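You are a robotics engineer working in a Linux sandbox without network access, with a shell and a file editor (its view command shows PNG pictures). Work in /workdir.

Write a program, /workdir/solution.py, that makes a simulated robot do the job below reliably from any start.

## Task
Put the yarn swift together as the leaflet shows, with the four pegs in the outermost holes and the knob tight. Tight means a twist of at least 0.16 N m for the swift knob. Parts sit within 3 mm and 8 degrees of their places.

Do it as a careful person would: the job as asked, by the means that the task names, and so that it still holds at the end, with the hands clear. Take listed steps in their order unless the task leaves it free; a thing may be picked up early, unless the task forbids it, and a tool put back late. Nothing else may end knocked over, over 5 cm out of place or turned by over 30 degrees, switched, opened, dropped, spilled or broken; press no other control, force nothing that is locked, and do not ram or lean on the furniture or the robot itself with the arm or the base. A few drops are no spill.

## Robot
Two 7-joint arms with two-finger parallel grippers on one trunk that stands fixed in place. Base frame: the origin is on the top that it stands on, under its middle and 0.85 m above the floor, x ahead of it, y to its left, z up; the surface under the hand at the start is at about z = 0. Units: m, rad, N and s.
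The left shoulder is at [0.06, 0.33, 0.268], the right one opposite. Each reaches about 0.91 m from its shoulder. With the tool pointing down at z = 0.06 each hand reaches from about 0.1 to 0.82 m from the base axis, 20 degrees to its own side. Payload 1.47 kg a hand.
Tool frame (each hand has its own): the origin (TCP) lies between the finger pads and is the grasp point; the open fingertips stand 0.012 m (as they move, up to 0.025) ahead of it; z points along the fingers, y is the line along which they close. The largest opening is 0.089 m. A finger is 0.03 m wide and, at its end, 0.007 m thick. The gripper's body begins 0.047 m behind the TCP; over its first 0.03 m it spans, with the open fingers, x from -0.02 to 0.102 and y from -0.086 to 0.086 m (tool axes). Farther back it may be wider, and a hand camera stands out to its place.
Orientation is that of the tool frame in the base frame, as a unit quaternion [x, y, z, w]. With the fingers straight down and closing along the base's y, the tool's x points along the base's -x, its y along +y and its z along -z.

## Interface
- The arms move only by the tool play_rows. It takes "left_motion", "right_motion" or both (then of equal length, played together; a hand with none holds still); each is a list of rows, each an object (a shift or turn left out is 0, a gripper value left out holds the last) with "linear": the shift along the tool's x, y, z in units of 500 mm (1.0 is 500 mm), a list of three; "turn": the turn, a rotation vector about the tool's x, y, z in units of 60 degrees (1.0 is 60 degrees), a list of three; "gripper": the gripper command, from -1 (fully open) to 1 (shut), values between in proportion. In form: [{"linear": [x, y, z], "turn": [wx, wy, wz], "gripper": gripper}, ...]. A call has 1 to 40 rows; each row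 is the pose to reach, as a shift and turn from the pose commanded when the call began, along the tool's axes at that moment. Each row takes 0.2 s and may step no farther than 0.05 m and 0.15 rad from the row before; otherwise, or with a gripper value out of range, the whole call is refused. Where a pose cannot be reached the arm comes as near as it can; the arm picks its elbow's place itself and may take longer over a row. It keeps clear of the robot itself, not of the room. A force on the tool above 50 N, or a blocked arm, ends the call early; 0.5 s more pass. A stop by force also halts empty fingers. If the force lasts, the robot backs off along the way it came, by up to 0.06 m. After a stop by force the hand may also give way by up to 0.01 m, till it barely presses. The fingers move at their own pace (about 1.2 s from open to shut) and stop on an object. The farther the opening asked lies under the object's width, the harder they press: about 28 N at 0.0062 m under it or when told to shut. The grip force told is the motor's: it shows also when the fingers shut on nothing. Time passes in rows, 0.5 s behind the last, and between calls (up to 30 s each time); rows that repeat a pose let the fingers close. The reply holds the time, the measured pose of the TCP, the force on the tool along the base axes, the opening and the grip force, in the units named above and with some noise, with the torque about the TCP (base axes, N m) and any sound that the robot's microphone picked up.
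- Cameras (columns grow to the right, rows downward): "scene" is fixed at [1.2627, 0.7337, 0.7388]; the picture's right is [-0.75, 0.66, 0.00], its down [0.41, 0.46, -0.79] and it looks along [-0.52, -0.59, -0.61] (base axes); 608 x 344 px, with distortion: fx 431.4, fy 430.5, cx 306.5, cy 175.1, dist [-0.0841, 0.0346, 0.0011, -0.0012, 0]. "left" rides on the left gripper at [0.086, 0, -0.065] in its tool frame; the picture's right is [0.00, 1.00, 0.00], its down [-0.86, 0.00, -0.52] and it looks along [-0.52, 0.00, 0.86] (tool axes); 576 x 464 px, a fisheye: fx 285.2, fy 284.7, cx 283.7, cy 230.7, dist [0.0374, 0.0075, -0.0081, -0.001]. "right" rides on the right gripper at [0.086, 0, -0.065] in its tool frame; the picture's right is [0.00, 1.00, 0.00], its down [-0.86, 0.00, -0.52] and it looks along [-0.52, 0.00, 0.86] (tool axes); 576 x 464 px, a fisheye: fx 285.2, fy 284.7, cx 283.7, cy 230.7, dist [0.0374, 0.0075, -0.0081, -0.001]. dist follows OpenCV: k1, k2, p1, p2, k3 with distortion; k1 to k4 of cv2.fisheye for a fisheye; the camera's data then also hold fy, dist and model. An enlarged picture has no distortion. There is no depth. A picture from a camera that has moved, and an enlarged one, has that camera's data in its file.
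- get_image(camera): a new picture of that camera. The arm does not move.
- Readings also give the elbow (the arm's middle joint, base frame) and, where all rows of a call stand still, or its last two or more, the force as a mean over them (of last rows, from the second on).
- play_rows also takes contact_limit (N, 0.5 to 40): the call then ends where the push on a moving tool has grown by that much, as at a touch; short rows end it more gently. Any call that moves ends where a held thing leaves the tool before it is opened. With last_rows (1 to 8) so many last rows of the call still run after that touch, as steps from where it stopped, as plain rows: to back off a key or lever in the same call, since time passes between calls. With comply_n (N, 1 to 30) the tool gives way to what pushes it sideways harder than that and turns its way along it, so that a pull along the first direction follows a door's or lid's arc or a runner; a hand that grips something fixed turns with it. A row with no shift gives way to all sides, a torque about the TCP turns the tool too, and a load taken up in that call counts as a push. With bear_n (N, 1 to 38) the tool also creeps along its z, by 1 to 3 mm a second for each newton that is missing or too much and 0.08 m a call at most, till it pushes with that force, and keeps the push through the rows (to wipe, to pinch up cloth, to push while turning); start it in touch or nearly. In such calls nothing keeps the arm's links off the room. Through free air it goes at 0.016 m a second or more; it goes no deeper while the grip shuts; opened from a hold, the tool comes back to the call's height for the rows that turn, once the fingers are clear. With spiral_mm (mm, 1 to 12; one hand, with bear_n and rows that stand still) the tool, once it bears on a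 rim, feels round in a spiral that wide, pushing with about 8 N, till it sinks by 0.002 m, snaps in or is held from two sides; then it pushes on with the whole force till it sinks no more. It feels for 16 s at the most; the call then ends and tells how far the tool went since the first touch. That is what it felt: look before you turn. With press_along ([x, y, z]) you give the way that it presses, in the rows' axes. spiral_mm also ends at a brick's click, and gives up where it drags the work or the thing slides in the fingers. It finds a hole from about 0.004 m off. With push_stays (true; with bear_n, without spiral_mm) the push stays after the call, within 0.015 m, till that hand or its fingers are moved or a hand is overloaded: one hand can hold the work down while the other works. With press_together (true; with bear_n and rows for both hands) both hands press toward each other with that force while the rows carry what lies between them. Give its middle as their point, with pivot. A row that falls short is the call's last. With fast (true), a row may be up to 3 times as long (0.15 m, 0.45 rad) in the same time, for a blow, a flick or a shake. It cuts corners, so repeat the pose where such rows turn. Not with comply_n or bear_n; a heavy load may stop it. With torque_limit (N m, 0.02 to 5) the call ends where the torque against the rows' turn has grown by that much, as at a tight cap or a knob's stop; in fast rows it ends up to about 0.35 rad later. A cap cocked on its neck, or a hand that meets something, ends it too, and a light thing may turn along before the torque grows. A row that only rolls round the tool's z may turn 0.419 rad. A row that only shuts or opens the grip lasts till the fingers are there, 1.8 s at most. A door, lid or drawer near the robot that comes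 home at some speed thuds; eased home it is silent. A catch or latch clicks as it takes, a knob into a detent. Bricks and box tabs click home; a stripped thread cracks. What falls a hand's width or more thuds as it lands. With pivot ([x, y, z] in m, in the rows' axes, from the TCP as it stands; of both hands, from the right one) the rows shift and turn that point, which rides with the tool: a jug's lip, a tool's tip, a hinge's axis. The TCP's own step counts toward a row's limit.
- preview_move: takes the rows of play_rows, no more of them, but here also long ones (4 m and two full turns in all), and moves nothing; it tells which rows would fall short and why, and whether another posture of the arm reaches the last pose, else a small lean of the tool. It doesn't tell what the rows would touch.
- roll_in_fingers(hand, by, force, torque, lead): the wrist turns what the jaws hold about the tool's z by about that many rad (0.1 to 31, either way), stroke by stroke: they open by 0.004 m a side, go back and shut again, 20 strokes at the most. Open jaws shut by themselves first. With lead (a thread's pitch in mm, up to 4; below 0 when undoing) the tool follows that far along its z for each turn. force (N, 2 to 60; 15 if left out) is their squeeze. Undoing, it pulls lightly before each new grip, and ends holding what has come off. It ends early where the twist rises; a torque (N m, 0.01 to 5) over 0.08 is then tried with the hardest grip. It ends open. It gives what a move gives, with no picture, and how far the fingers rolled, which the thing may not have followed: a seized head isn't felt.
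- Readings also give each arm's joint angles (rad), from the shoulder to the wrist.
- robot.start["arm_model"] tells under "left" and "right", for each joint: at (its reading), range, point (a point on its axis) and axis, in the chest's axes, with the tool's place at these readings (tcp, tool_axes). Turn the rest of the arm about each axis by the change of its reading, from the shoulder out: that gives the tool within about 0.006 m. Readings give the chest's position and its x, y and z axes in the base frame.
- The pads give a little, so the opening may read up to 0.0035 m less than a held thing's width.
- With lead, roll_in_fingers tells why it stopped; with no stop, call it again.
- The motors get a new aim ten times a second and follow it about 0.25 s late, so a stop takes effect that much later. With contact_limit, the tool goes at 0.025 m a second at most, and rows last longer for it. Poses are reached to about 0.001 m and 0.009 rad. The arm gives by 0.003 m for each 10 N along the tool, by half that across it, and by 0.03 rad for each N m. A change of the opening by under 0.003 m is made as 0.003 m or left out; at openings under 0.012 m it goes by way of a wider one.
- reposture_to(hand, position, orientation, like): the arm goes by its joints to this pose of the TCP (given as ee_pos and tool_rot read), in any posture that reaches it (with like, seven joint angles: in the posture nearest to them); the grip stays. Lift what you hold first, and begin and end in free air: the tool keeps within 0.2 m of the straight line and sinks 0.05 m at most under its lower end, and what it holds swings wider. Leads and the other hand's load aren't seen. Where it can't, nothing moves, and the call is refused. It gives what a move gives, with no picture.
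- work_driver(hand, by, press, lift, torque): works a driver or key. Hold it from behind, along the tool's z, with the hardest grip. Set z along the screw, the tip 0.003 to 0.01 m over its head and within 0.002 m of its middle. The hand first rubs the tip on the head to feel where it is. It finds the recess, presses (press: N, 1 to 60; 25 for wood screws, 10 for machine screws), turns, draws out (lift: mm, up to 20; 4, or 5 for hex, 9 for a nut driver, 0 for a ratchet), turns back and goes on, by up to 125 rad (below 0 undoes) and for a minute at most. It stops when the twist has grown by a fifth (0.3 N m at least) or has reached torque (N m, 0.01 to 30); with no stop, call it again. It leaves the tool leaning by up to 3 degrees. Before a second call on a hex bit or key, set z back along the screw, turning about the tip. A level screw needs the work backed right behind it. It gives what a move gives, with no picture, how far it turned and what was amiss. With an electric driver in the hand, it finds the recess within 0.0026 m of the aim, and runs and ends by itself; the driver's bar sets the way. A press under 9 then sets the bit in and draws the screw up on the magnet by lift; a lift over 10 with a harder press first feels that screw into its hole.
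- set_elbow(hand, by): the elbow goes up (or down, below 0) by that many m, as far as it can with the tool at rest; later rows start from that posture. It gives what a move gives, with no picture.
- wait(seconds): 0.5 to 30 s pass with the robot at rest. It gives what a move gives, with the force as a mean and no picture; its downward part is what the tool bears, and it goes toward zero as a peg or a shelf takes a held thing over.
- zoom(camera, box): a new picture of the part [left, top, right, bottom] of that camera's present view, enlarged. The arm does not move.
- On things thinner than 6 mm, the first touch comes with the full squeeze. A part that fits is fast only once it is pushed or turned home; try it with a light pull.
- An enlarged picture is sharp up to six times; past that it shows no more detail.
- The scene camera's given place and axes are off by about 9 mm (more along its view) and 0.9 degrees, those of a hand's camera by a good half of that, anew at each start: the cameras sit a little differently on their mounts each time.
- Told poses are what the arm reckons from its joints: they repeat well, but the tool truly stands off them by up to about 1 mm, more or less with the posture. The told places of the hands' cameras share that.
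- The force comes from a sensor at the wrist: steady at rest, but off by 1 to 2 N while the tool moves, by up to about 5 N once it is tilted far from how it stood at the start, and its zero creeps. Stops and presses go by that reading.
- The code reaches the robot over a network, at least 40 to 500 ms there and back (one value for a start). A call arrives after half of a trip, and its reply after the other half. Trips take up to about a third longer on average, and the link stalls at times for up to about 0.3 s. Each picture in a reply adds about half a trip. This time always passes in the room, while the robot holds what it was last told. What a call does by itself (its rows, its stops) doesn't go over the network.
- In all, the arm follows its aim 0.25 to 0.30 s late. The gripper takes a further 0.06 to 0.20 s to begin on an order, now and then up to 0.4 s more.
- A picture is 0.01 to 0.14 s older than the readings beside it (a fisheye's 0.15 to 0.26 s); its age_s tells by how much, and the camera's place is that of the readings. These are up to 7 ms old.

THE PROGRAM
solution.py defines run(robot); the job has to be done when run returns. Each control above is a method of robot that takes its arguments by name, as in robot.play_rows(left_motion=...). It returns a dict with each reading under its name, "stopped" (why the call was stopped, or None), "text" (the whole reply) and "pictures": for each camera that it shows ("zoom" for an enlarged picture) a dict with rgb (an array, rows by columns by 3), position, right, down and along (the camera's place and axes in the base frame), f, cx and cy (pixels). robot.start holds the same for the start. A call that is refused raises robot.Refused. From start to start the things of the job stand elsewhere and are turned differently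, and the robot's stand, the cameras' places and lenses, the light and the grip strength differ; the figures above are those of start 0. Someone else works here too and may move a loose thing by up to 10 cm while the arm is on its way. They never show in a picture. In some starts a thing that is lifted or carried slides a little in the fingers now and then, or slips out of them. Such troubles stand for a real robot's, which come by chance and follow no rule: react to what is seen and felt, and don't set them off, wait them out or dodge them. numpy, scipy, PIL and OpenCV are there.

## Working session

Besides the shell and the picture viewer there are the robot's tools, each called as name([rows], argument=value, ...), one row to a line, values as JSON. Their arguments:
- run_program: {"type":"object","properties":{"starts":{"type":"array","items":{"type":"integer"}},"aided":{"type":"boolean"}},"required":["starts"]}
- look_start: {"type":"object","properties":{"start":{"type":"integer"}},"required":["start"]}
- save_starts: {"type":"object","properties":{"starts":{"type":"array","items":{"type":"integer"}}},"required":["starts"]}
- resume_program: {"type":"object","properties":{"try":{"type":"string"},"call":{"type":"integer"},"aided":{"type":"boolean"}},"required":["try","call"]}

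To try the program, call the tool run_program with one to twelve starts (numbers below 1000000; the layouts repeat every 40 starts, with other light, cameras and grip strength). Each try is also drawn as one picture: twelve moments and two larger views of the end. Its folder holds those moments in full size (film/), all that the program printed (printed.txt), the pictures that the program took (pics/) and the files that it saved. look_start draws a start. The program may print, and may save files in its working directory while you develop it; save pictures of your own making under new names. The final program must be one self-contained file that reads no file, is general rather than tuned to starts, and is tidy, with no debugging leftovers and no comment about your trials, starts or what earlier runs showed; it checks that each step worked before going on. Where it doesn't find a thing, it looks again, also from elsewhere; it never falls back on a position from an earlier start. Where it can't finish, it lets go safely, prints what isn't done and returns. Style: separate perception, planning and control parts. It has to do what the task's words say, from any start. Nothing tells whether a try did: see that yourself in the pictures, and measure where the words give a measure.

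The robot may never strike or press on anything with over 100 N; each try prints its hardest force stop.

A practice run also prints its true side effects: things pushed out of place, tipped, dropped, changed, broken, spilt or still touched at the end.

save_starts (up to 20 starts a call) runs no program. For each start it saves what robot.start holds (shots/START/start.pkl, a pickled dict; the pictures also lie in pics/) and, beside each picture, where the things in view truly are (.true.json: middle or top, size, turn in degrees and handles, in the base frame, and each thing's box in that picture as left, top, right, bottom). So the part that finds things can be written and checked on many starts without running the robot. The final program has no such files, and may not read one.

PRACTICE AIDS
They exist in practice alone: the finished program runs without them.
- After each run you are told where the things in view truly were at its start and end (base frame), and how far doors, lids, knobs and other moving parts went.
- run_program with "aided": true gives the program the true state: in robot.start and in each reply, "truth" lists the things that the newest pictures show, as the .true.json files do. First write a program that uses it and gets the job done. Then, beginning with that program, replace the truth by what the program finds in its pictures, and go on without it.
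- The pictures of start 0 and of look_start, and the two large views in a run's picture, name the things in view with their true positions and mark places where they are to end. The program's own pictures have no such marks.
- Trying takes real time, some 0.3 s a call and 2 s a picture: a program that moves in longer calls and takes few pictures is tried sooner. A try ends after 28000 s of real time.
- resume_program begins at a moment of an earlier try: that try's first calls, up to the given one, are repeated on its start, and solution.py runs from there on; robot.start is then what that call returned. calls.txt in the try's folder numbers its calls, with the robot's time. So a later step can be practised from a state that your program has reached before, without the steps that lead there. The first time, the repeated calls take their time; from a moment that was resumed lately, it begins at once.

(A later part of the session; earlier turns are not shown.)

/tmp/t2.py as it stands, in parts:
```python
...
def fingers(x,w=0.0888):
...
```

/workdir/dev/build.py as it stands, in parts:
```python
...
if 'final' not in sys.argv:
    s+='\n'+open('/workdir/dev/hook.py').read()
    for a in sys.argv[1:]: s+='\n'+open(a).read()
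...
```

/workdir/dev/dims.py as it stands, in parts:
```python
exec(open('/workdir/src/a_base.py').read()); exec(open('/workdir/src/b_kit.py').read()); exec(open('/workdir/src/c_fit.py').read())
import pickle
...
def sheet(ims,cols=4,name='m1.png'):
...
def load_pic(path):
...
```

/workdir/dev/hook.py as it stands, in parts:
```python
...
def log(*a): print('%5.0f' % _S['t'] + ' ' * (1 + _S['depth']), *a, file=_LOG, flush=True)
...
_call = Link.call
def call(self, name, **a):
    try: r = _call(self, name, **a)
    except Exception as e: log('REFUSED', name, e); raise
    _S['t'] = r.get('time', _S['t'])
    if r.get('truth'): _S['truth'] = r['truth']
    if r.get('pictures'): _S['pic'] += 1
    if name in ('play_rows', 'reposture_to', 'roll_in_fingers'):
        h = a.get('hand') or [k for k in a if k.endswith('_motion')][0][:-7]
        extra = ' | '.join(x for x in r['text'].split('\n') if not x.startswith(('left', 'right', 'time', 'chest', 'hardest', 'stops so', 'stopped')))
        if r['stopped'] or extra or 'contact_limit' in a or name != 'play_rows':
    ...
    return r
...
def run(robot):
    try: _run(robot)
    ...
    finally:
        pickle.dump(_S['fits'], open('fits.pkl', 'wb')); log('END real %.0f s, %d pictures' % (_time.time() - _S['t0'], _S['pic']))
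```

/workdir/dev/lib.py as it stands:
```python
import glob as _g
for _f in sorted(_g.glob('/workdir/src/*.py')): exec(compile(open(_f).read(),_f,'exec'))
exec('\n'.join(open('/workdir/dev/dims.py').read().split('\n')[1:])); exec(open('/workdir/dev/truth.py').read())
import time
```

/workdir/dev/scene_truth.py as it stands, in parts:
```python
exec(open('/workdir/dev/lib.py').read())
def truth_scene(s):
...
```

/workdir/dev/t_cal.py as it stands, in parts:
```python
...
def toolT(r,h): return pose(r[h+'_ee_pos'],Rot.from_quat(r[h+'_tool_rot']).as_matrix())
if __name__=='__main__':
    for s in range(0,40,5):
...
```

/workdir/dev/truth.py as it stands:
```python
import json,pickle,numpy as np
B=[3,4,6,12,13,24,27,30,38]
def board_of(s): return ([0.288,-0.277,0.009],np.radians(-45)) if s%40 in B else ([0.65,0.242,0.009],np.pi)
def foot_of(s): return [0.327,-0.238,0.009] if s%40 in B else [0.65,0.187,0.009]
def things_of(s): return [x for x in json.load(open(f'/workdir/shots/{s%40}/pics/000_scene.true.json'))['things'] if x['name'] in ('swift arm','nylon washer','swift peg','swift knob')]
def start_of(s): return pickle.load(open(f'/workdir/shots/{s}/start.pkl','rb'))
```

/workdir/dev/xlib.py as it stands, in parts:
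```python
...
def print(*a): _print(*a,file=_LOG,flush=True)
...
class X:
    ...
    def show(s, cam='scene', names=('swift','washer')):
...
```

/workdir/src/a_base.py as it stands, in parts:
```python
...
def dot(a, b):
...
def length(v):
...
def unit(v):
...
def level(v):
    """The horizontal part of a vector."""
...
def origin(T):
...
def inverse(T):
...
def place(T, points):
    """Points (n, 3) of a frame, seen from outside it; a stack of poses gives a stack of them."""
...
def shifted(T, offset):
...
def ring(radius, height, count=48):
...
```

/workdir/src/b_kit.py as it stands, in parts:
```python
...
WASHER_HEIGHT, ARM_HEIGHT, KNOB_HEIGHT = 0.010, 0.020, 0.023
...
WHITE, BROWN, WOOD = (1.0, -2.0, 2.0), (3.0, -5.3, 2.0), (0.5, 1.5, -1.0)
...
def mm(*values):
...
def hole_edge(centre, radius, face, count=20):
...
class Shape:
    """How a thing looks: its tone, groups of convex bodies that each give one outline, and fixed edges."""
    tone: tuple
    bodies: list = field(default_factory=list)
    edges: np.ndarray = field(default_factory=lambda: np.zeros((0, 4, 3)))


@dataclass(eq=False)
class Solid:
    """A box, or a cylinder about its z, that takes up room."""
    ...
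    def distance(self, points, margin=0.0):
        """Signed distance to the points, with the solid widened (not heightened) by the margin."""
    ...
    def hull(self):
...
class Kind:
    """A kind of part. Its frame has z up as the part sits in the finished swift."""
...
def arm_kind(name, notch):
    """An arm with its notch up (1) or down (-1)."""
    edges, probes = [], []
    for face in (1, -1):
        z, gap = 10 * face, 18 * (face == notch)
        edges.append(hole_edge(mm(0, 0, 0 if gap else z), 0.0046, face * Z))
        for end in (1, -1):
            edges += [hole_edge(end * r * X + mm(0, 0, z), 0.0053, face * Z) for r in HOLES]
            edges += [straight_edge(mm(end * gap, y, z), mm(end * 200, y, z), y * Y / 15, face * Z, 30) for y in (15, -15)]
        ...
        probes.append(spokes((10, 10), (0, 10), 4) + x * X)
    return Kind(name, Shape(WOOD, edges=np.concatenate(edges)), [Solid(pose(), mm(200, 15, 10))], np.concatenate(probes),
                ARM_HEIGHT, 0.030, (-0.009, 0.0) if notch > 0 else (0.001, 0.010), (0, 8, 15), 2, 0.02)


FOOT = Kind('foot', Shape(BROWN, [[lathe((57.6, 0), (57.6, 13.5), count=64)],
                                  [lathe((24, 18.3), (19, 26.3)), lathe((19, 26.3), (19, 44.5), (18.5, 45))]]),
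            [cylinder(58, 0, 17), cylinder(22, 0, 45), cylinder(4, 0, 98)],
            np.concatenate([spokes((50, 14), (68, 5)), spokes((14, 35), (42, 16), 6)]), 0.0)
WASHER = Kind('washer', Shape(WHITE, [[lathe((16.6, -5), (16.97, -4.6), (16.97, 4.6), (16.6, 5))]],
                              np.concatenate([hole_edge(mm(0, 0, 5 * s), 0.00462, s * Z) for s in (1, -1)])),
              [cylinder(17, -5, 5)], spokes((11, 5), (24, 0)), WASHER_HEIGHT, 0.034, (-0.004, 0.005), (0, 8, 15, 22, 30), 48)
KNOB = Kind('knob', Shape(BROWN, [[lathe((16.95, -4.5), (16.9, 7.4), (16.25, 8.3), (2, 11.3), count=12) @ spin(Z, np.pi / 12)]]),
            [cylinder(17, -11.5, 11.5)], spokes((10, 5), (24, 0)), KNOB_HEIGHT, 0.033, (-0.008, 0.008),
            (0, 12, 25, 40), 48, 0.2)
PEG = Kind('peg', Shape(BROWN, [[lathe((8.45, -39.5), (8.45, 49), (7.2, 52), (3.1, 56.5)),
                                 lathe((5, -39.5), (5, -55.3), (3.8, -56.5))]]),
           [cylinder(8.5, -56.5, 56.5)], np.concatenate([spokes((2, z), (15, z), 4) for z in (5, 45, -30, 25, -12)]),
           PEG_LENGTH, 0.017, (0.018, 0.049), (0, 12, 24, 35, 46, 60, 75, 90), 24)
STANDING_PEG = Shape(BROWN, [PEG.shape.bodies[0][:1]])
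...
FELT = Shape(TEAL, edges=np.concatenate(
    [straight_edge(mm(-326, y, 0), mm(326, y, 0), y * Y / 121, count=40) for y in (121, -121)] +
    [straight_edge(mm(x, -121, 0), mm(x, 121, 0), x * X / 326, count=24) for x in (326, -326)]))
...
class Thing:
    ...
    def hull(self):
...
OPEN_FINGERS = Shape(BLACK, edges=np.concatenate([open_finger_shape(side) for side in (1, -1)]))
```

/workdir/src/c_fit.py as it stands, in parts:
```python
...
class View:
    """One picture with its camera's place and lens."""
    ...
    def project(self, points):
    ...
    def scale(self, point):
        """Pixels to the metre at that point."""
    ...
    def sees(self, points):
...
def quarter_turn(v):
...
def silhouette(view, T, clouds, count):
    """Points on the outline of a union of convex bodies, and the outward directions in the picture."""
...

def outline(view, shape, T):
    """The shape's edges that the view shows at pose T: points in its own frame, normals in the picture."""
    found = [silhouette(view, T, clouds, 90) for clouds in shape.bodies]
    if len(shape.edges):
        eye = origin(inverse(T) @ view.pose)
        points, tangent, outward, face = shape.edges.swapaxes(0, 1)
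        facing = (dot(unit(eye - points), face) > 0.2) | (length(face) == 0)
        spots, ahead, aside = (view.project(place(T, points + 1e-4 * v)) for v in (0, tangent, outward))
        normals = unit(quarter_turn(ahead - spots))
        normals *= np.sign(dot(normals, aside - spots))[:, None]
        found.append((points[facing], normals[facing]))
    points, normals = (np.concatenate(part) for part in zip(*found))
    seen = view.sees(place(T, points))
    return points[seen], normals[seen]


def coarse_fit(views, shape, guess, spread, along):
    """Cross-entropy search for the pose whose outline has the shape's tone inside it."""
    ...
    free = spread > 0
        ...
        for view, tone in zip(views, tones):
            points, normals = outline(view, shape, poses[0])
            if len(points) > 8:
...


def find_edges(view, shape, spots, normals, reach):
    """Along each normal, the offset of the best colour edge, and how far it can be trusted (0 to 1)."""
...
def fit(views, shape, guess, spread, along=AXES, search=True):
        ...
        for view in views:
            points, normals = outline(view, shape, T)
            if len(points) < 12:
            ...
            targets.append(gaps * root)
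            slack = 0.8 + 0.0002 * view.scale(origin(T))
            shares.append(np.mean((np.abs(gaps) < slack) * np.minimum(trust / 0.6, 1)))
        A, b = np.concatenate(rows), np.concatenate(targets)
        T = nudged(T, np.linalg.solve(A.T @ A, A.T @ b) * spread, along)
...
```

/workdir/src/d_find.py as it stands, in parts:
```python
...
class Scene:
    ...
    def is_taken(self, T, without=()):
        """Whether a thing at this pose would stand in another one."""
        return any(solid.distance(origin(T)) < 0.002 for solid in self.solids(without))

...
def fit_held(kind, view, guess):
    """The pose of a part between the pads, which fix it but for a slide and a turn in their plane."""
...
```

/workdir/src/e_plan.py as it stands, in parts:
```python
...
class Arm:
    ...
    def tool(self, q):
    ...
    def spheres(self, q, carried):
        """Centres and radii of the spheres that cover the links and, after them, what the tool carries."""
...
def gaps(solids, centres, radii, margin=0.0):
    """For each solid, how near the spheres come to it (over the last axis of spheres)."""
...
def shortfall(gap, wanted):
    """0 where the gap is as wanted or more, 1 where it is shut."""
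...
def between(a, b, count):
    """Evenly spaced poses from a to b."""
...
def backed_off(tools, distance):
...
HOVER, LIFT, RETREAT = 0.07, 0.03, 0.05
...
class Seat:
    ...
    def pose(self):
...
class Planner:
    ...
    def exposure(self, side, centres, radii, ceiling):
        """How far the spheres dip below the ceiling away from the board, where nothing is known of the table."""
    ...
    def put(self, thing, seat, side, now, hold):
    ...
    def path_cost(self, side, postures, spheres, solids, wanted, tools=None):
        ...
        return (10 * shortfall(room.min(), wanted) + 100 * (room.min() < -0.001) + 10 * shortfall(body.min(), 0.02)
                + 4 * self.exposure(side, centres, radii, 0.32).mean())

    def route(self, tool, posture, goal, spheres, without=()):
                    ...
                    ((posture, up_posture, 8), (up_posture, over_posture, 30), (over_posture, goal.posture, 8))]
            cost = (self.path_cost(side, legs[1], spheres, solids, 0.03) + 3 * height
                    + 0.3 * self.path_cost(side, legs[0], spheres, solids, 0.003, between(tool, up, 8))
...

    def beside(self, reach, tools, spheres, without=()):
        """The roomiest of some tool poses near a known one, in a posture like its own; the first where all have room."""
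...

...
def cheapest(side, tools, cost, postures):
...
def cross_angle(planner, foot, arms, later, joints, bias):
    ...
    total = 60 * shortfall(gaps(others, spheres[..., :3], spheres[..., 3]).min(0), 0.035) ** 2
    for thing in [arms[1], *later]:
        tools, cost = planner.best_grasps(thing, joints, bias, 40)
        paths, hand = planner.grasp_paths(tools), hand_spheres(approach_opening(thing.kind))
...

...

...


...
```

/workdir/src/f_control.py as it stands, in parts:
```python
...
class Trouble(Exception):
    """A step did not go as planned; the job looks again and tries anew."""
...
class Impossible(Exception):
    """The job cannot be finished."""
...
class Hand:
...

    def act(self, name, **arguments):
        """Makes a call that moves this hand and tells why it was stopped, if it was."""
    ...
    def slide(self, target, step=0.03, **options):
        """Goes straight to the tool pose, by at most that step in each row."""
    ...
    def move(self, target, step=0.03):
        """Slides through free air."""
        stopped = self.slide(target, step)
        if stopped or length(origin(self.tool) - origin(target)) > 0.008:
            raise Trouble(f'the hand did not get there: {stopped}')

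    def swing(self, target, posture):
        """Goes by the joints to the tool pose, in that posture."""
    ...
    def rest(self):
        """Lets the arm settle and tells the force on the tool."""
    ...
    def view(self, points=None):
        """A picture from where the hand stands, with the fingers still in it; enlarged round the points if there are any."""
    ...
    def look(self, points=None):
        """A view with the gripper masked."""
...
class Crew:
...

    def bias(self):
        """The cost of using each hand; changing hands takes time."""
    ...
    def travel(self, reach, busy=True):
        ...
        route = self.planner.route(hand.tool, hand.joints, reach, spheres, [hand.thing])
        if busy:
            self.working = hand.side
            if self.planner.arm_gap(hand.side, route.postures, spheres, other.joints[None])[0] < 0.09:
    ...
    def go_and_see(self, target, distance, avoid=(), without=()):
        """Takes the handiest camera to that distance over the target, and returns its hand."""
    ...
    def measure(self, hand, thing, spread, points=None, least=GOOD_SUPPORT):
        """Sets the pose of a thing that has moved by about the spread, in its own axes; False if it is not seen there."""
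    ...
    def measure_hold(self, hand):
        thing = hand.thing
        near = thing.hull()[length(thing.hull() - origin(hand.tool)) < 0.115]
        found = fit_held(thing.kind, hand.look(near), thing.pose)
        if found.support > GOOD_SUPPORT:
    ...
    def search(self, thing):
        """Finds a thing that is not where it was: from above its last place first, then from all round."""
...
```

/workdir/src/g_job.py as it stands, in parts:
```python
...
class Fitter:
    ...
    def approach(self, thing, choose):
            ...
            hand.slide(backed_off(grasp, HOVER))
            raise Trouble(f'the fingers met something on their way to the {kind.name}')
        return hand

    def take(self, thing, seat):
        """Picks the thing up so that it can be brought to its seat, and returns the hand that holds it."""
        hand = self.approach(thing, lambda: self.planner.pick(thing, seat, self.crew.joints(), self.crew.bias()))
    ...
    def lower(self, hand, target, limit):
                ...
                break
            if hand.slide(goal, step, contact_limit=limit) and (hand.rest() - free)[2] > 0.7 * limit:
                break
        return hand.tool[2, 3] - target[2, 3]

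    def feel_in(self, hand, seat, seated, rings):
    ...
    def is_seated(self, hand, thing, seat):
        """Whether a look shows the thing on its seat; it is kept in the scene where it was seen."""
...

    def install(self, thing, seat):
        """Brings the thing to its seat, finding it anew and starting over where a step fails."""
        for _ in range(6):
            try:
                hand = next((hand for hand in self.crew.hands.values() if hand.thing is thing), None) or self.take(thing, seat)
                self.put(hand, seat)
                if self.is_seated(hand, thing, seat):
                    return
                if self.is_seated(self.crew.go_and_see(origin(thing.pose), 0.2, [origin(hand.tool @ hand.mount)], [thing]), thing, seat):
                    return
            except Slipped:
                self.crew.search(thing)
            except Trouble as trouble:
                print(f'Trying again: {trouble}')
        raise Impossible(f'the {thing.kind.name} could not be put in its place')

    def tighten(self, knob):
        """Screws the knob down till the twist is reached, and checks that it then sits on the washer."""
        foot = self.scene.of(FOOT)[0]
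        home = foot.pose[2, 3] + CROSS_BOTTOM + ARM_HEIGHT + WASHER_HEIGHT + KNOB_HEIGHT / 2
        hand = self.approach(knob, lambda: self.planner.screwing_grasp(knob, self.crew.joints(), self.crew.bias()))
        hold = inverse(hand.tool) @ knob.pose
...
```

run_program(starts=[0], aided=true)

```text
start 0: the program ran to its end; ended at 232 s after 142 calls; force stops 0; side effects: none; picture: runs/016_start0/film.png
truly, at the start (base frame, m): swift arm middle [0.75, 0.282, 0.019], turned 180.0 degrees; swift arm middle [0.55, 0.34, 0.019], turned -180.0 degrees; nylon washer middle [0.758, 0.182, 0.014], turned 127.0 degrees; nylon washer middle [0.535, 0.128, 0.014], turned 162.0 degrees; swift peg middle [0.875, 0.187, 0.071], turned 180.0 degrees; swift peg middle [0.805, 0.187, 0.071], turned 180.0 degrees; swift peg middle [0.495, 0.187, 0.071], turned 180.0 degrees; swift peg middle [0.425, 0.187, 0.071], turned 180.0 degrees; swift knob middle [0.407, 0.237, 0.021], turned 35.0 degrees; label printer power switch middle [0.44, -0.19, 0.073], turned to -7.0 degrees (shut -7.0, open 7.0); parcel scale tare button middle [0.555, -0.164, 0.019], slid to -0.0 (shut 0.0, open 0.002); label printer print button middle [0.345, -0.19, 0.07], slid to -0.0 (shut 0.0, open 0.002); label printer lid middle [0.39, -0.266, 0.095], turned to -0.0 degrees (shut 0.0, open 100.0); parcel scale middle [0.61, -0.25, 0.009], turned 180.0 degrees; label printer middle [0.39, -0.205, 0.034], turned -180.0 degrees; swift foot middle [0.65, 0.187, 0.058], turned -180.0 degrees
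truly, at the end (base frame, m): swift arm middle [0.65, 0.187, 0.074], turned -154.0 degrees; swift arm middle [0.65, 0.187, 0.074], turned 116.0 degrees; nylon washer middle [0.651, 0.188, 0.059], turned -175.0 degrees; nylon washer middle [0.535, 0.128, 0.014], turned 162.0 degrees; swift peg middle [0.875, 0.187, 0.071], turned -180.0 degrees; swift peg middle [0.805, 0.187, 0.071], turned -180.0 degrees; swift peg middle [0.495, 0.187, 0.071], turned -180.0 degrees; swift peg middle [0.425, 0.187, 0.071], turned -180.0 degrees; swift knob middle [0.407, 0.237, 0.021], turned 35.0 degrees; swift foot middle [0.65, 0.187, 0.058], turned -180.0 degrees; swift kit board middle [0.65, 0.242, 0.016], turned -180.0 degrees; label printer lid middle [0.39, -0.266, 0.095], turned to -0.0 degrees (shut 0.0, open 100.0); label printer plug middle [0.23, -0.399, 0.12], turned -180.0 degrees; label printer power switch middle [0.44, -0.19, 0.073], turned to -7.0 degrees (shut -7.0, open 7.0); label printer print button middle [0.345, -0.19, 0.07], slid to -0.0 (shut 0.0, open 0.002); label printer middle [0.39, -0.205, 0.034], turned -180.0 degrees
truly, parts that move: label printer power switch turns from -7 (shut) to 7 (open) degrees: -7 at the start, -7 to -7 on the way, -7 at the end; parcel scale tare button slides from 0 (shut) to 2 (open) mm: -0 at the start, -0 to -0 on the way, -0 at the end; label printer print button slides from 0 (shut) to 2 (open) mm: -0 at the start, -0 to -0 on the way, -0 at the end; label printer lid turns from 0 (shut) to 100 (open) degrees: -0 at the start, -0 to -0 on the way, -0 at the end; work table second drawer slides from 0 (shut) to 296 (open) mm: 0 at the start, 0 to 0 on the way, 0 at the end; work table third drawer slides from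 0 (shut) to 296 (open) mm: 0 at the start, 0 to 0 on the way, 0 at the end
Trying again: the fingers did not close on the washer
Trying again: the hand did not get there: None
Stopped, since no hand can get at the arm with the notch down. Not done: upper arm, upper washer, knob, peg, peg, peg, peg.
```

```bash
cd /workdir && cat > dev/lg.sh <<'E'
# usage: lg.sh [run-glob] ; prints the log of the newest matching run
d=$(ls -d /workdir/runs/*${1}* | tail -1); echo $d; cut -c1-${W:-170} $d/log.txt
E
sh dev/lg.sh | head -150
```

```text
/workdir/runs/016_start0
    0   f0 p1 fingers sup 0.92 (426.3 328.7 286.6) yaw -179.5 tilt 179.5 d [4.4 2.  3.2] 
    0   f1 p3 fingers sup 1.00 (547.3 -38.7 290.2) yaw -179.8 tilt 179.4 d [-5.1 -0.2  4.2] 
    0  route -> cost 0.2 z 0.28/0.25 to (649 282 250) yaw 90 lean 30
    5   . repo l [0.649, 0.2817, 0.2506] F [0.6, 0.6, -1.9] w 0.0888  dq 0.02  
    6   f2 p7 felt sup 0.86 (650.2 242.1 9.0) yaw 0.1 tilt 0.0 d [10.2  2.1  0. ] 
    6   f3 p8 foot sup 0.98 (649.9 188.0 9.0) yaw 0.0 tilt 0.0 d [-0.4 -4.1 -0. ] err [-0.1  1.  -0. ]
    6   f4 p9 speg sup 0.92 (805.1 188.1 70.5) yaw 0.0 tilt 0.0 d [-5.2  5.8  0. ] err [ 0.1  1.1 -0.5]
    6   f5 p10 speg sup 0.96 (875.0 188.3 70.3) yaw 0.0 tilt 0.0 d [-0.2 -4.2 -0.2] err [ 0.   1.3 -0.7]
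    6   f6 p11 speg sup 0.22 (641.2 201.7 70.5) yaw 0.0 tilt 0.0 d [ -4.1 -10.4   0. ] err [146.2  14.7  -0.5]
    6   f7 p11 speg sup 0.30 (641.0 202.2 73.7) yaw -0.0 tilt 1.1 d [-4.3 -9.8  3.2] err [146.   15.2   2.7]
    6   f8 p12 speg sup 0.94 (424.3 187.3 70.5) yaw 0.0 tilt 0.0 d [-1.  -4.3 -0. ] err [-0.7  0.3 -0.5]
    6   f9 p13 speg sup 0.91 (494.8 187.6 70.8) yaw 0.0 tilt 0.0 d [-0.5  5.8  0.3] err [-0.2  0.6 -0.2]
    6   f10 p7 e notch up sup 0.99 (750.2 282.2 18.8) yaw -179.9 tilt 0.0 d [ 0.1 -0.  -0.2] err [ 0.2  0.2 -0.2]
    6   f11 p7 e notch up sup 0.94 (550.2 339.9 19.2) yaw -179.9 tilt 0.0 d [0.1 0.5 0.2] err [ 0.2 -0.1  0.2]
    6   f12 p16 washer sup 0.95 (758.1 182.9 13.2) yaw 0.0 tilt 0.0 d [-2.2  0.7 -0.8] err [ 0.1  0.9 -0.8]
    6   f13 p17 washer sup 1.00 (534.8 128.4 13.4) yaw 0.0 tilt 0.0 d [-0.6  1.5 -0.6] err [-0.2  0.4 -0.6]
    6   f14 p18 knob sup 0.96 (407.5 237.3 20.4) yaw -9.6 tilt 0.0 d [ 2.3  0.7 -0.1] err [ 0.5  0.3 -0.6]
    6  install === washer (758.1 182.9 13.2) yaw 0.0 tilt 0.0
    6   pick -> l (753 185 34) yaw -202 lean 0 cost 11.2 q [ 0.01  1.11  0.5   0.77 -0.46  1.35 -0.03]
    6   route -> cost 1.0 z 0.25/0.17 to (753 185 104) yaw -202 lean 0
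   15    . repo l [0.7384, 0.1887, 0.1695] F [0.2, 0.1, 0.4] w 0.0888  dq 0.04  
   19    f15 p19 washer sup 0.99 (757.3 182.4 14.0) yaw 0.0 tilt 0.0 d [-0.8 -0.5  0.7] err [-0.7  0.4 -0. ]
   21   line_up -> [ 0.22 -0.33  0.05]
   25    . play l [0.751, 0.1849, 0.035] F [0.0, 0.2, 0.3] w 0.0468   
   30   pick -> l (752 185 34) yaw -202 lean 0 cost 9.4 q [ 0.01  1.1   0.49  0.78 -0.45  1.34 -0.03]
   30   route -> cost -0.1 straight to (752 185 104) yaw -202 lean 0
   34    f16 p20 washer sup 0.18 (759.2 191.7 14.0) yaw 0.0 tilt 0.0 d [1.8 9.2 0.1] err [ 29.2 -35.3   0. ]
   34    f17 p20 washer sup 0.16 (757.4 193.8 15.8) yaw -1.5 tilt 37.9 d [-1.7  2.2  1.8] err [ 27.4 -33.2   1.8]
   34    f18 p20 washer sup 0.13 (756.6 193.8 15.5) yaw 5.1 tilt 40.9 d [-2.6  2.1  1.5] err [ 26.6 -33.2   1.5]
   34    f19 p20 washer sup 0.14 (758.6 194.3 15.4) yaw -20.0 tilt 50.3 d [-0.6  2.7  1.4] err [ 28.6 -32.7   1.4]
   34    f20 p20 washer sup 0.19 (755.1 195.0 15.1) yaw 8.2 tilt 35.2 d [-4.1  3.4  1. ] err [ 25.1 -32.    1.1]
   34    f21 p20 washer sup 0.16 (757.6 194.2 14.8) yaw -4.2 tilt 39.1 d [-1.5  2.5  0.8] err [ 27.6 -32.8   0.8]
   34   search washer
   34    route -> cost 1.0 z 0.17/0.22 to (715 181 221) yaw -180 lean 30
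   39     . repo l [0.7146, 0.1813, 0.2218] F [0.3, 0.2, 0.3] w 0.0472  dq 0.04  
   41     f22 p22 washer sup 1.00 (729.1 226.4 13.5) yaw 0.0 tilt 0.0 d [ 3.9 -0.8 -0.5] err [-0.9 -0.6 -0.5]
   41   search -> (729.1 226.4 13.5) yaw 0.0 tilt 0.0
   41   pick -> l (724 223 34) yaw -150 lean 0 cost 5.3 q [-0.11  0.89  0.46  1.15 -0.38  1.18  0.86]
   41   route -> cost -0.8 straight to (724 223 104) yaw -150 lean 0
   49    f23 p23 washer sup 1.00 (729.6 226.2 13.7) yaw 0.0 tilt 0.0 d [ 0.5 -0.2  0.2] err [-0.4 -0.8 -0.3]
   50   line_up -> [0.3  0.29 0.29]
   55    . play l [0.7238, 0.2229, 0.0339] F [0.2, 0.3, 0.7] w 0.0468   
   59     f24 p24 washer sup 0.89 (729.3 226.2 43.5) yaw -150.0 tilt 0.6 d [-0.3  0.1  0. ] err [-0.7 -0.8 -0.5]
   59   measure_hold -> True hold [ 6.31 -0.25 20.08] pitch 0.2
   59   put -> l (646 183 81) yaw -135 lean 0 cost 2.0 q [-0.14  0.57  0.49  1.55 -0.29  1.1   1.21]
   59   route -> cost 0.9 z 0.17/0.17 to (646 183 148) yaw -135 lean 0
   62    . repo l [0.6455, 0.1832, 0.1695] F [0.3, 0.4, 0.2] w 0.0332  dq 0.00  
   64     f25 p25 washer sup 0.89 (649.8 188.5 128.3) yaw -135.3 tilt 0.6 d [0.2 0.3 0.2] err [-1.2 -0.5 -0.7]
   64   measure_hold -> True hold [ 6.62 -0.32 19.89] pitch -0.3
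   64    f26 p26 foot sup 0.86 (649.6 186.7 8.7) yaw 0.0 tilt 0.0 d [-0.3 -1.2 -0.3] err [-0.4 -0.3 -0.3]
   70   line_up -> [-0.09 -0.16  0.09]
   80     . play l [0.6453, 0.1826, 0.0893] F [0.1, 0.0, 0.1] w 0.0332   
   82     . play l [0.6455, 0.1824, 0.0795] F [0.1, 0.2, 0.3] w 0.0332   
   82   lower -> short -0.6
   86     f27 p27 washer sup 1.00 (649.7 187.0 59.0) yaw -135.3 tilt 0.4 d [0.1 0.3 0.4] err [-0.3  0.   0. ]
   86   is_seated -> True [0.1  0.25 0.36]
   86  install === arm with the notch up (750.2 282.2 18.8) yaw -179.9 tilt 0.0
   86   pick -> l (750 282 34) yaw -180 lean 0 cost 5.0 q [-0.17  1.    0.48  0.97 -0.42  1.26  0.24]
   86   route -> cost 0.9 z 0.17/0.17 to (750 282 104) yaw -180 lean 0
  108    . repo l [0.7503, 0.2824, 0.1705] F [0.0, -0.1, 0.7] w 0.0424  dq 0.01  
  111    f28 p28 e notch up sup 0.98 (749.6 282.2 19.1) yaw -179.9 tilt 0.0 d [-0.7  0.   0.3] err [-0.4  0.2  0.1]
  113   line_up -> [-0.47 -0.13 -0.04]
  117    . play l [0.7503, 0.282, 0.0342] F [0.2, -0.1, 0.6] w 0.0424   
  120    . play l [0.7496, 0.2816, 0.0631] F [0.2, 0.0, 0.2] w 0.0  stopped in row 3 (left hand): the held thing left the tool;  
  120   search arm with the notch up
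  120    route -> cost 3.9 z 0.17/0.22 to (711 302 221) yaw -210 lean 30
  124     . repo l [0.7112, 0.3015, 0.2211] F [0.4, 0.2, -0.9] w 0.0  dq 0.04  
  127     f29 p29 e notch up sup 1.00 (749.1 282.4 18.9) yaw -0.1 tilt 0.0 d [-1.   0.2 -0.1] err [ 0.1  0.4 -0.1]
  127   search -> (749.1 282.4 18.9) yaw -0.1 tilt 0.0
  127   pick -> l (749 282 34) yaw -180 lean 0 cost 5.2 q [-0.18  0.99  0.49  0.98 -0.42  1.26  0.24]
  127   route -> cost 0.4 z 0.22/0.10 to (749 282 104) yaw -180 lean 0
  129    . repo l [0.7492, 0.2828, 0.1041] F [0.0, 0.1, 0.8] w 0.0888  dq 0.03  
  132    f30 p30 e notch up sup 0.99 (749.0 282.0 19.0) yaw -0.1 tilt 0.0 d [-0.1 -0.4  0.1] err [ 0. -0.  0.]
  134   line_up -> [0.06 0.22 0.01]
  138    . play l [0.7488, 0.2826, 0.0339] F [0.0, -0.1, 0.7] w 0.0433   
  142     f31 p31 e notch up sup 1.00 (749.4 282.1 49.2) yaw 179.9 tilt 0.0 d [0.8 0.1 0.2] err [-0.6  0.1  0.2]
  142   measure_hold -> True hold [ 1.08 -0.09 14.81] pitch -0.3
  142   put -> l (649 186 90) yaw -120 lean -0 cost 2.3 q [-0.19  0.6   0.56  1.53 -0.33  1.11  1.48]
  142   route -> cost 1.6 z 0.36/0.36 to (710 151 147) yaw -120 lean -0
  142   parking -> r (390 -330 370) yaw -45 lean 0 cost 0.3 q [ 0.63 -0.56 -0.44  2.09 -0.23  1.57 -2.11]
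  142   route -> cost 1.0 z 0.29/0.37 to (390 -330 370) yaw -45 lean 0
  145    . repo r [0.3897, -0.3305, 0.3694] F [0.2, 0.2, 0.4] w 0.0888  dq 0.01  
  150    . repo l [0.652, 0.1664, 0.3598] F [-0.1, 0.6, -1.2] w 0.03  dq 0.01  
  154     f32 p32 e notch up sup 0.83 (710.5 152.7 133.0) yaw -119.8 tilt 0.1 d [-0.5  0.1 -0.3] err [-0.5 -0.3  0. ]
  154   measure_hold -> True hold [ 0.91 -0.55 15.08] pitch -0.2
  154    f33 p33 foot sup 0.96 (649.8 186.6 8.6) yaw 0.0 tilt 0.0 d [ 0.2 -0.2 -0.1] err [-0.2 -0.4 -0.4]
  159   line_up -> [ 0.01  0.24 -0.08]
  169     . play l [0.6499, 0.1859, 0.0904] F [-0.3, 0.5, -0.6] w 0.03   
  169   lower -> short 0.2
  174     f34 p34 e notch up sup 0.78 (650.0 186.8 74.3) yaw -119.9 tilt 0.0 d [0.2 0.2 0.7] err [-0.  -0.2  0.3]
  174   is_seated -> True [0.15 0.22 0.73]
  174  install === arm with the notch down (550.2 339.9 19.2) yaw -179.9 tilt 0.0
  174   pick -> l (550 340 45) yaw -180 lean 0 cost 5.1 q [-0.89  0.34  0.91  2.11 -0.36  0.85  0.24]
  174   route -> cost 0.5 z 0.17/0.17 to (550 340 115) yaw -180 lean 0
  178    . repo l [0.55, 0.3401, 0.1697] F [0.1, 0.1, 0.5] w 0.0377  dq 0.06  
  181    f35 p35 notch down sup 0.98 (549.5 340.2 19.1) yaw -179.9 tilt 0.0 d [-0.6  0.3 -0.1] err [-0.5  0.2  0.1]
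  183   line_up -> [0.06 0.3  0.57]
  187    . play l [0.5493, 0.3403, 0.0434] F [0.5, 0.0, 0.7] w 0.0428   
  191     f36 p36 notch down sup 0.89 (549.0 341.3 49.5) yaw -179.9 tilt 0.3 d [-0.7  0.6 -0.1] err [-1.   0.3  0.5]
  191   measure_hold -> True hold [-0.78 -0.57 25.05] pitch 0.2
  191   put -> l (650 186 109) yaw -210 lean 0 cost 3.5 q [-0.16  0.57  0.52  1.51 -0.3   1.15 -0.1 ]
  191   route -> cost 38.3 z 0.36/0.36 to (615 125 187) yaw -210 lean 0
  196    . repo l [0.615, 0.1245, 0.3593] F [0.3, -0.1, -1.3] w 0.03  dq 0.01  
  200     f37 p37 notch down sup 0.78 (613.7 127.5 162.2) yaw 149.9 tilt 19.9 d [-1.2  0.2 -1.1] err [-0.3  0.5 -0.8]
  200   measure_hold -> True hold [-1.92 -0.12 26.1 ] pitch 20.1
  200    f38 p38 foot sup 0.71 (649.6 187.0 8.8) yaw 0.0 tilt 0.0 d [-0.2  0.4  0.2] err [-0.4  0.  -0.2]
  200    f39 p39 e notch up sup 0.07 (649.3 186.7 74.6) yaw -119.6 tilt 0.0 d [-0.7 -0.1  0.2] err [-0.7 -0.3  0.6]
  200    f40 p39 e notch up sup 0.84 (649.7 187.9 73.5) yaw -153.5 tilt 0.0 d [-0.3  1.1 -0.8] err [-0.3  0.9 -0.5]
  212   line_up -> [0.96 0.02 1.04]
  220     . play l [0.6473, 0.1942, 0.1123] F [-1.6, 1.4, 2.6] w 0.03   
  222     . play l [0.6474, 0.1942, 0.1122] F [-3.3, 2.5, 7.0] w 0.03   
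  223     . play l [0.6476, 0.1942, 0.1121] F [-5.1, 3.0, 10.1] w 0.03   
  224     . play l [0.6477, 0.1942, 0.112] F [-8.0, 3.8, 15.1] w 0.03   
  226     . play l [0.6477, 0.1942, 0.1119] F [-9.7, 4.0, 18.2] w 0.03   
  226   lower -> short 2.4
  230   pick -> None
  230  install !! Impossible no hand can get at the arm with the notch down
  232  END real 426 s, 39 pictures
```

```bash
cd /workdir && cat > dev/show.py <<'E'
# usage: show.py run-glob f1 f2 ... : draws those fits on their pictures -> m1.png
exec(open('/workdir/dev/lib.py').read())
import sys,glob
SH={k.name:k.shape for k in (FOOT,WASHER,KNOB,PEG,*ARMS)}; SH.update(speg=STANDING_PEG,felt=FELT,fingers=OPEN_FINGERS)
def load_run(g):
    d=sorted(glob.glob('/workdir/runs/*'+g))[-1]; return d,pickle.load(open(d+'/fits.pkl','rb'))
def view_of(d,v):
    fs=[f for f in sorted(glob.glob(d+'/pics/*.png')) if not f.split('/')[-1].startswith('000')]
    p=load_pic(fs[v['index']-1][:-4]); w=View(p); w.pose=v['pose']; w.clear=cv2.imdecode(v['clear'],0).astype('f4'); w.tool=v['tool']; w.opening=v['opening']; return w
def paint(w,shape,T,label,size=400,crop=True):
    import copy as _c; w2=_c.copy(w); w2.rgb=w.rgb.copy(); im0=w2.rgb
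    S=3; im=cv2.resize((w.rgb*(0.55+0.45*w.clear[...,None])).astype('u1'),None,fx=S,fy=S,interpolation=cv2.INTER_CUBIC)
    p,n=outline(w,shape,T)[:2]
    if len(p):
        s=w.project(place(T,p)); g,t=find_edges(w,shape,s,n,3)
        for a,gi,ti in zip(s,g,t): cv2.circle(im,tuple(((a+.5)*S-.5).round().astype(int)),4,(0,255,0) if abs(gi)<1.3 and ti>.4 else (255,0,0),-1)
    im=cv2.resize(im,(size,size),interpolation=cv2.INTER_AREA); cv2.putText(im,label,(3,14),0,.5,(255,0,255),1); return im
if __name__=='__main__':
    d,F=load_run(sys.argv[1]); ids=list(map(int,sys.argv[2:]))
    sheet([paint(view_of(d,F[i]['views'][0]),SH[F[i]['name']],F[i]['pose'],'f%d %.2f'%(i,F[i]['support']),int(1400/min(4,max(len(ids),2)))) for i in ids],min(4,len(ids)))
E
ls runs/016_start0/pics | head -20; python3 dev/show.py 016_start0 10 24 26 32 33 34 37 40
```

```text
000_left.json
000_left.png
000_right.json
000_right.png
000_scene.json
000_scene.png
001_zoom.json
001_zoom.png
002_zoom.json
002_zoom.png
003_zoom.json
003_zoom.png
004_zoom.json
004_zoom.png
005_left.json
005_left.png
006_right.json
006_right.png
010_left.json
010_left.png
```

View /workdir/m1.png

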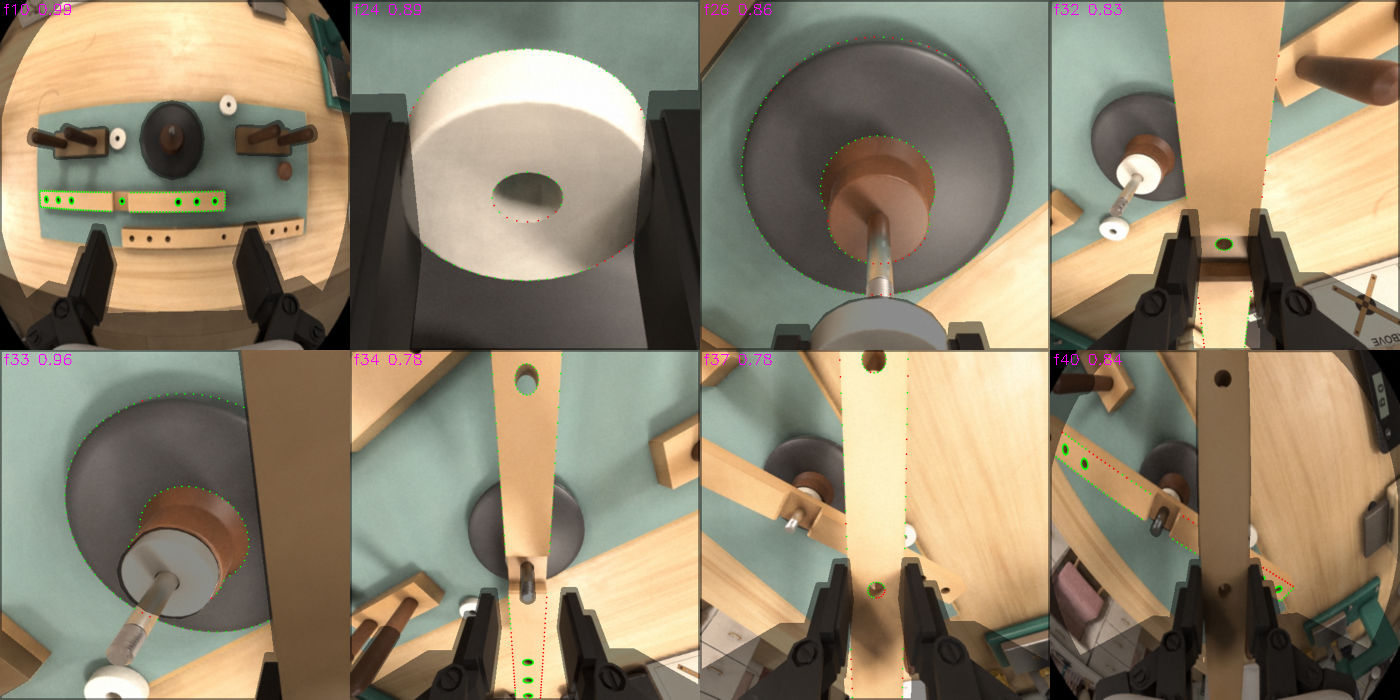

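```bash
cd /workdir && python3 - <<'E'
def edit(p,*pairs):
    p='/workdir/'+p; s=open(p).read()
    for a,b in pairs:
        assert s.count(a)==1,(p,a,s.count(a)); s=s.replace(a,b)
    open(p,'w').write(s)
open('/workdir/dev/ed.py','w').write('''def edit(p,*pairs):
    p='/workdir/'+p; s=open(p).read()
    for a,b in pairs:
        assert s.count(a)==1,(p,a,s.count(a)); s=s.replace(a,b)
    open(p,'w').write(s)
def swap(p,start,end,new):
    p='/workdir/'+p; s=open(p).read(); assert s.count(start)==1,(start,s.count(start)); a=s.index(start); b=s.index(end,a+1) if end else len(s)
    open(p,'w').write(s[:a]+new+s[b:])
''')
exec(open('/workdir/dev/ed.py').read())
edit('src/b_kit.py',
('''    """How a thing looks: its tone, groups of convex bodies that each give one outline, and fixed edges."""''',
 '''    """How a thing looks: its tone, groups of convex bodies that each give one outline, fixed edges, and telling marks."""'''),
('''    edges: np.ndarray = field(default_factory=lambda: np.zeros((0, 4, 3)))
''','''    edges: np.ndarray = field(default_factory=lambda: np.zeros((0, 4, 3)))
    marks: np.ndarray = field(default_factory=lambda: np.zeros((0, 4, 3)))
'''),
("    edges, probes = [], []\n","    edges, holes, probes = [], [], []\n"),
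("        edges.append(hole_edge(mm(0, 0, 0 if gap","        holes.append(hole_edge(mm(0, 0, 0 if gap"),
("            edges += [hole_edge(end * r","            holes += [hole_edge(end * r"),
("""    return Kind(name, Shape(WOOD, edges=np.concatenate(edges)), [Solid(pose(), mm(200, 15, 10))], np.concatenate(probes),
                ARM_HEIGHT,""","""    shape = Shape(WOOD, edges=np.concatenate(edges), marks=np.concatenate(holes))
    return Kind(name, shape, [Solid(pose(), mm(200, 15, 10))], np.concatenate(probes), ARM_HEIGHT,
               """))
swap('src/c_fit.py','def outline(','def coarse_fit','''def outline(view, shape, T):
    """The shape's edges that the view shows at pose T: points in its own frame, normals in the picture, and which are marks."""
    found = [(*silhouette(view, T, clouds, 90), False) for clouds in shape.bodies]
    eye = origin(inverse(T) @ view.pose)
    for edges in (shape.edges, shape.marks):
        points, tangent, outward, face = edges.swapaxes(0, 1)
        facing = (dot(unit(eye - points), face) > 0.2) | (length(face) == 0)
        spots, ahead, aside = (view.project(place(T, points + 1e-4 * v)) for v in (0, tangent, outward))
        normals = unit(quarter_turn(ahead - spots))
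        normals *= np.sign(dot(normals, aside - spots))[:, None]
        found.append((points[facing], normals[facing], edges is shape.marks))
    points, normals, marked = (np.concatenate(part) for part in zip(*[(p, n, np.full(len(p), m)) for p, n, m in found]))
    seen = view.sees(place(T, points))
    return points[seen], normals[seen], marked[seen]


''')
edit('src/c_fit.py',("points, normals = outline(view, shape, poses[0])","points, normals, _ = outline(view, shape, poses[0])"),
("points, normals = outline(view, shape, T)","points, normals, marked = outline(view, shape, T)"),
("""            slack = 0.8 + 0.0002 * view.scale(origin(T))
            shares.append(np.mean((np.abs(gaps) < slack) * np.minimum(trust / 0.6, 1)))
""","""            on_edge = (np.abs(gaps) < 0.8 + 0.0002 * view.scale(origin(T))) * np.minimum(trust / 0.6, 1)
            shares.append(np.mean([on_edge[group].mean() for group in (marked, ~marked) if group.sum() > 5]))
"""))
edit('src/d_find.py',("        return any(solid.distance(origin(T)) < 0.002 for solid in self.solids(without))",
 "        return any(solid.distance(origin(T)) < 0.002 for solid in self.solids(without) if solid.half[0] > 0.005)"))
edit('src/e_plan.py',("""    for thing in [arms[1], *later]:
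        tools, cost""","""    column = Solid(arms[1].pose, arms[1].solids()[0].half + Z)         # the upper arm has to come up past the lower one
    lower = spheres[:, :spheres.shape[1] // 2]
    total += 100 * shortfall(gaps([column], lower[..., :3], lower[..., 3]).min(0), 0.025) ** 2
    for thing in [arms[1], *later]:
        tools, cost"""),
("solids, 0.03) + 3 * height","solids, 0.03) + 5 * height"),
("+ 4 * self.exposure(side, centres, radii, 0.32).mean())","+ 3 * self.exposure(side, centres, radii, 0.32).mean())"),
('''    def beside(self''','''    def sidestep(self, side, tool, posture, spheres, without):
        """A level step out from under whatever keeps the hand's load from rising; None if there is none."""
        solids = self.scene.solids(without)
        tools = shifted(tool, np.concatenate([ring(radius, 0.0, 12) for radius in (0.03, 0.06, 0.09, 0.13)]))
        paths = np.array([np.concatenate([between(tool, T, 6), between(T, shifted(T, 0.1 * Z), 8)]) for T in tools])
        room = gaps(solids, place(paths, spheres[:, :3]), spheres[:, 3]).min(0)
        cost = 10 * shortfall(room[:, 1:].min(1), 0.015) + 10 * length(origin(tools) - origin(tool))
        postures, change = self.postures(side, tools, posture)
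        return cheapest(side, tools, np.where((room[:, 1:].min(1) > 0) & (change < 1), cost, np.inf), postures)

    def beside(self'''))
edit('src/f_control.py',("""        stopped = self.slide(target, step)
        if stopped or length(origin(self.tool) - origin(target)) > 0.008:
""","""        stopped = self.slide(target, step)
        if not stopped and length(origin(self.tool) - origin(target)) > 0.003:
            stopped = self.slide(target, step)
        if stopped or length(origin(self.tool) - origin(target)) > 0.006:
"""),
("""        if busy:
""","""        if route.cost > 25 and hand.thing:
            step = self.planner.sidestep(hand.side, hand.tool, hand.joints, spheres, [hand.thing])
            if step:
                hand.move(step.tool, 0.01)
                route = self.planner.route(hand.tool, hand.joints, reach, spheres, [hand.thing])
        if busy:
"""))
edit('src/g_job.py',("""            raise Trouble(f'the fingers met something on their way to the {kind.name}')
""","""            raise Trouble(f'the fingers met something on their way to the {kind.name}')
        if not self.crew.measure(hand, thing, [0.001, 0.001, 0.001, 0.01, 0.01, min(kind.turn_doubt, 0.05)], hand.near(thing)):
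            hand.slide(backed_off(grasp, HOVER))
            raise Trouble(f'the {kind.name} is not between the fingers')
"""),
("""            if hand.slide(goal, step, contact_limit=limit) and (hand.rest() - free)[2] > 0.7 * limit:
                break
""","""            hand.slide(goal, step, contact_limit=limit)
            if hand.tool[2, 3] > goal[2, 3] + 0.0007 and (hand.rest() - free)[2] > 0.7 * limit:
                break
"""))
swap('src/g_job.py','    def install(','    def tighten','''    def install(self, thing, seat):
        """Brings the thing to its seat, finding it anew and starting over where a step fails."""
        for _ in range(7):
            lost = False
            try:
                hand = self.crew.holder(thing) or self.take(thing, seat)
                self.put(hand, seat)
                if self.is_seated(hand, thing, seat):
                    return
            except Trouble as trouble:
                print(f'Trying again: {trouble}.')
                lost = isinstance(trouble, Slipped)
            if not self.crew.holder(thing) and length(level(origin(thing.pose) - origin(seat.pose))) < 0.02:
                thing.pose = seat.pose
                if self.is_seated(self.crew.go_and_see(origin(thing.pose), 0.2, without=[thing]), thing, seat):
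                    return
            if lost:
                self.crew.search(thing)
        raise Impossible(f'the {thing.kind.name} could not be put in its place')

''')
edit('src/f_control.py',("""        near = thing.hull()[length(thing.hull() - origin(hand.tool)) < 0.115]
        found = fit_held(thing.kind, hand.look(near), thing.pose)""","""        found = fit_held(thing.kind, hand.look(hand.near(thing)), thing.pose)"""),
('''    def act(self''','''    def near(self, thing):
        """The corners of the thing that lie near the fingers."""
        return thing.hull()[length(thing.hull() - origin(self.tool)) < 0.125]

    def act(self'''),
('''    def bias(self''','''    def holder(self, thing):
        return next((hand for hand in self.hands.values() if hand.thing is thing), None)

    def bias(self'''))
edit('dev/hook.py',("    try: r = _call(self, name, **a)\n","    _t0 = _time.time()\n    try: r = _call(self, name, **a)\n"),
("    _S['t'] = r.get('time', _S['t'])\n","    _S['t'] = r.get('time', _S['t']); _u = _S.setdefault('use', {}).setdefault(name, [0, 0]); _u[0] += 1; _u[1] += _time.time() - _t0\n"),
("_S['pic']))\n","_S['pic']), {k: (v[0], round(v[1])) for k, v in _S['use'].items()}, 'cpu %.0f' % _time.process_time())\n"))
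E
python3 dev/build.py
```

```text
1899 lines
```

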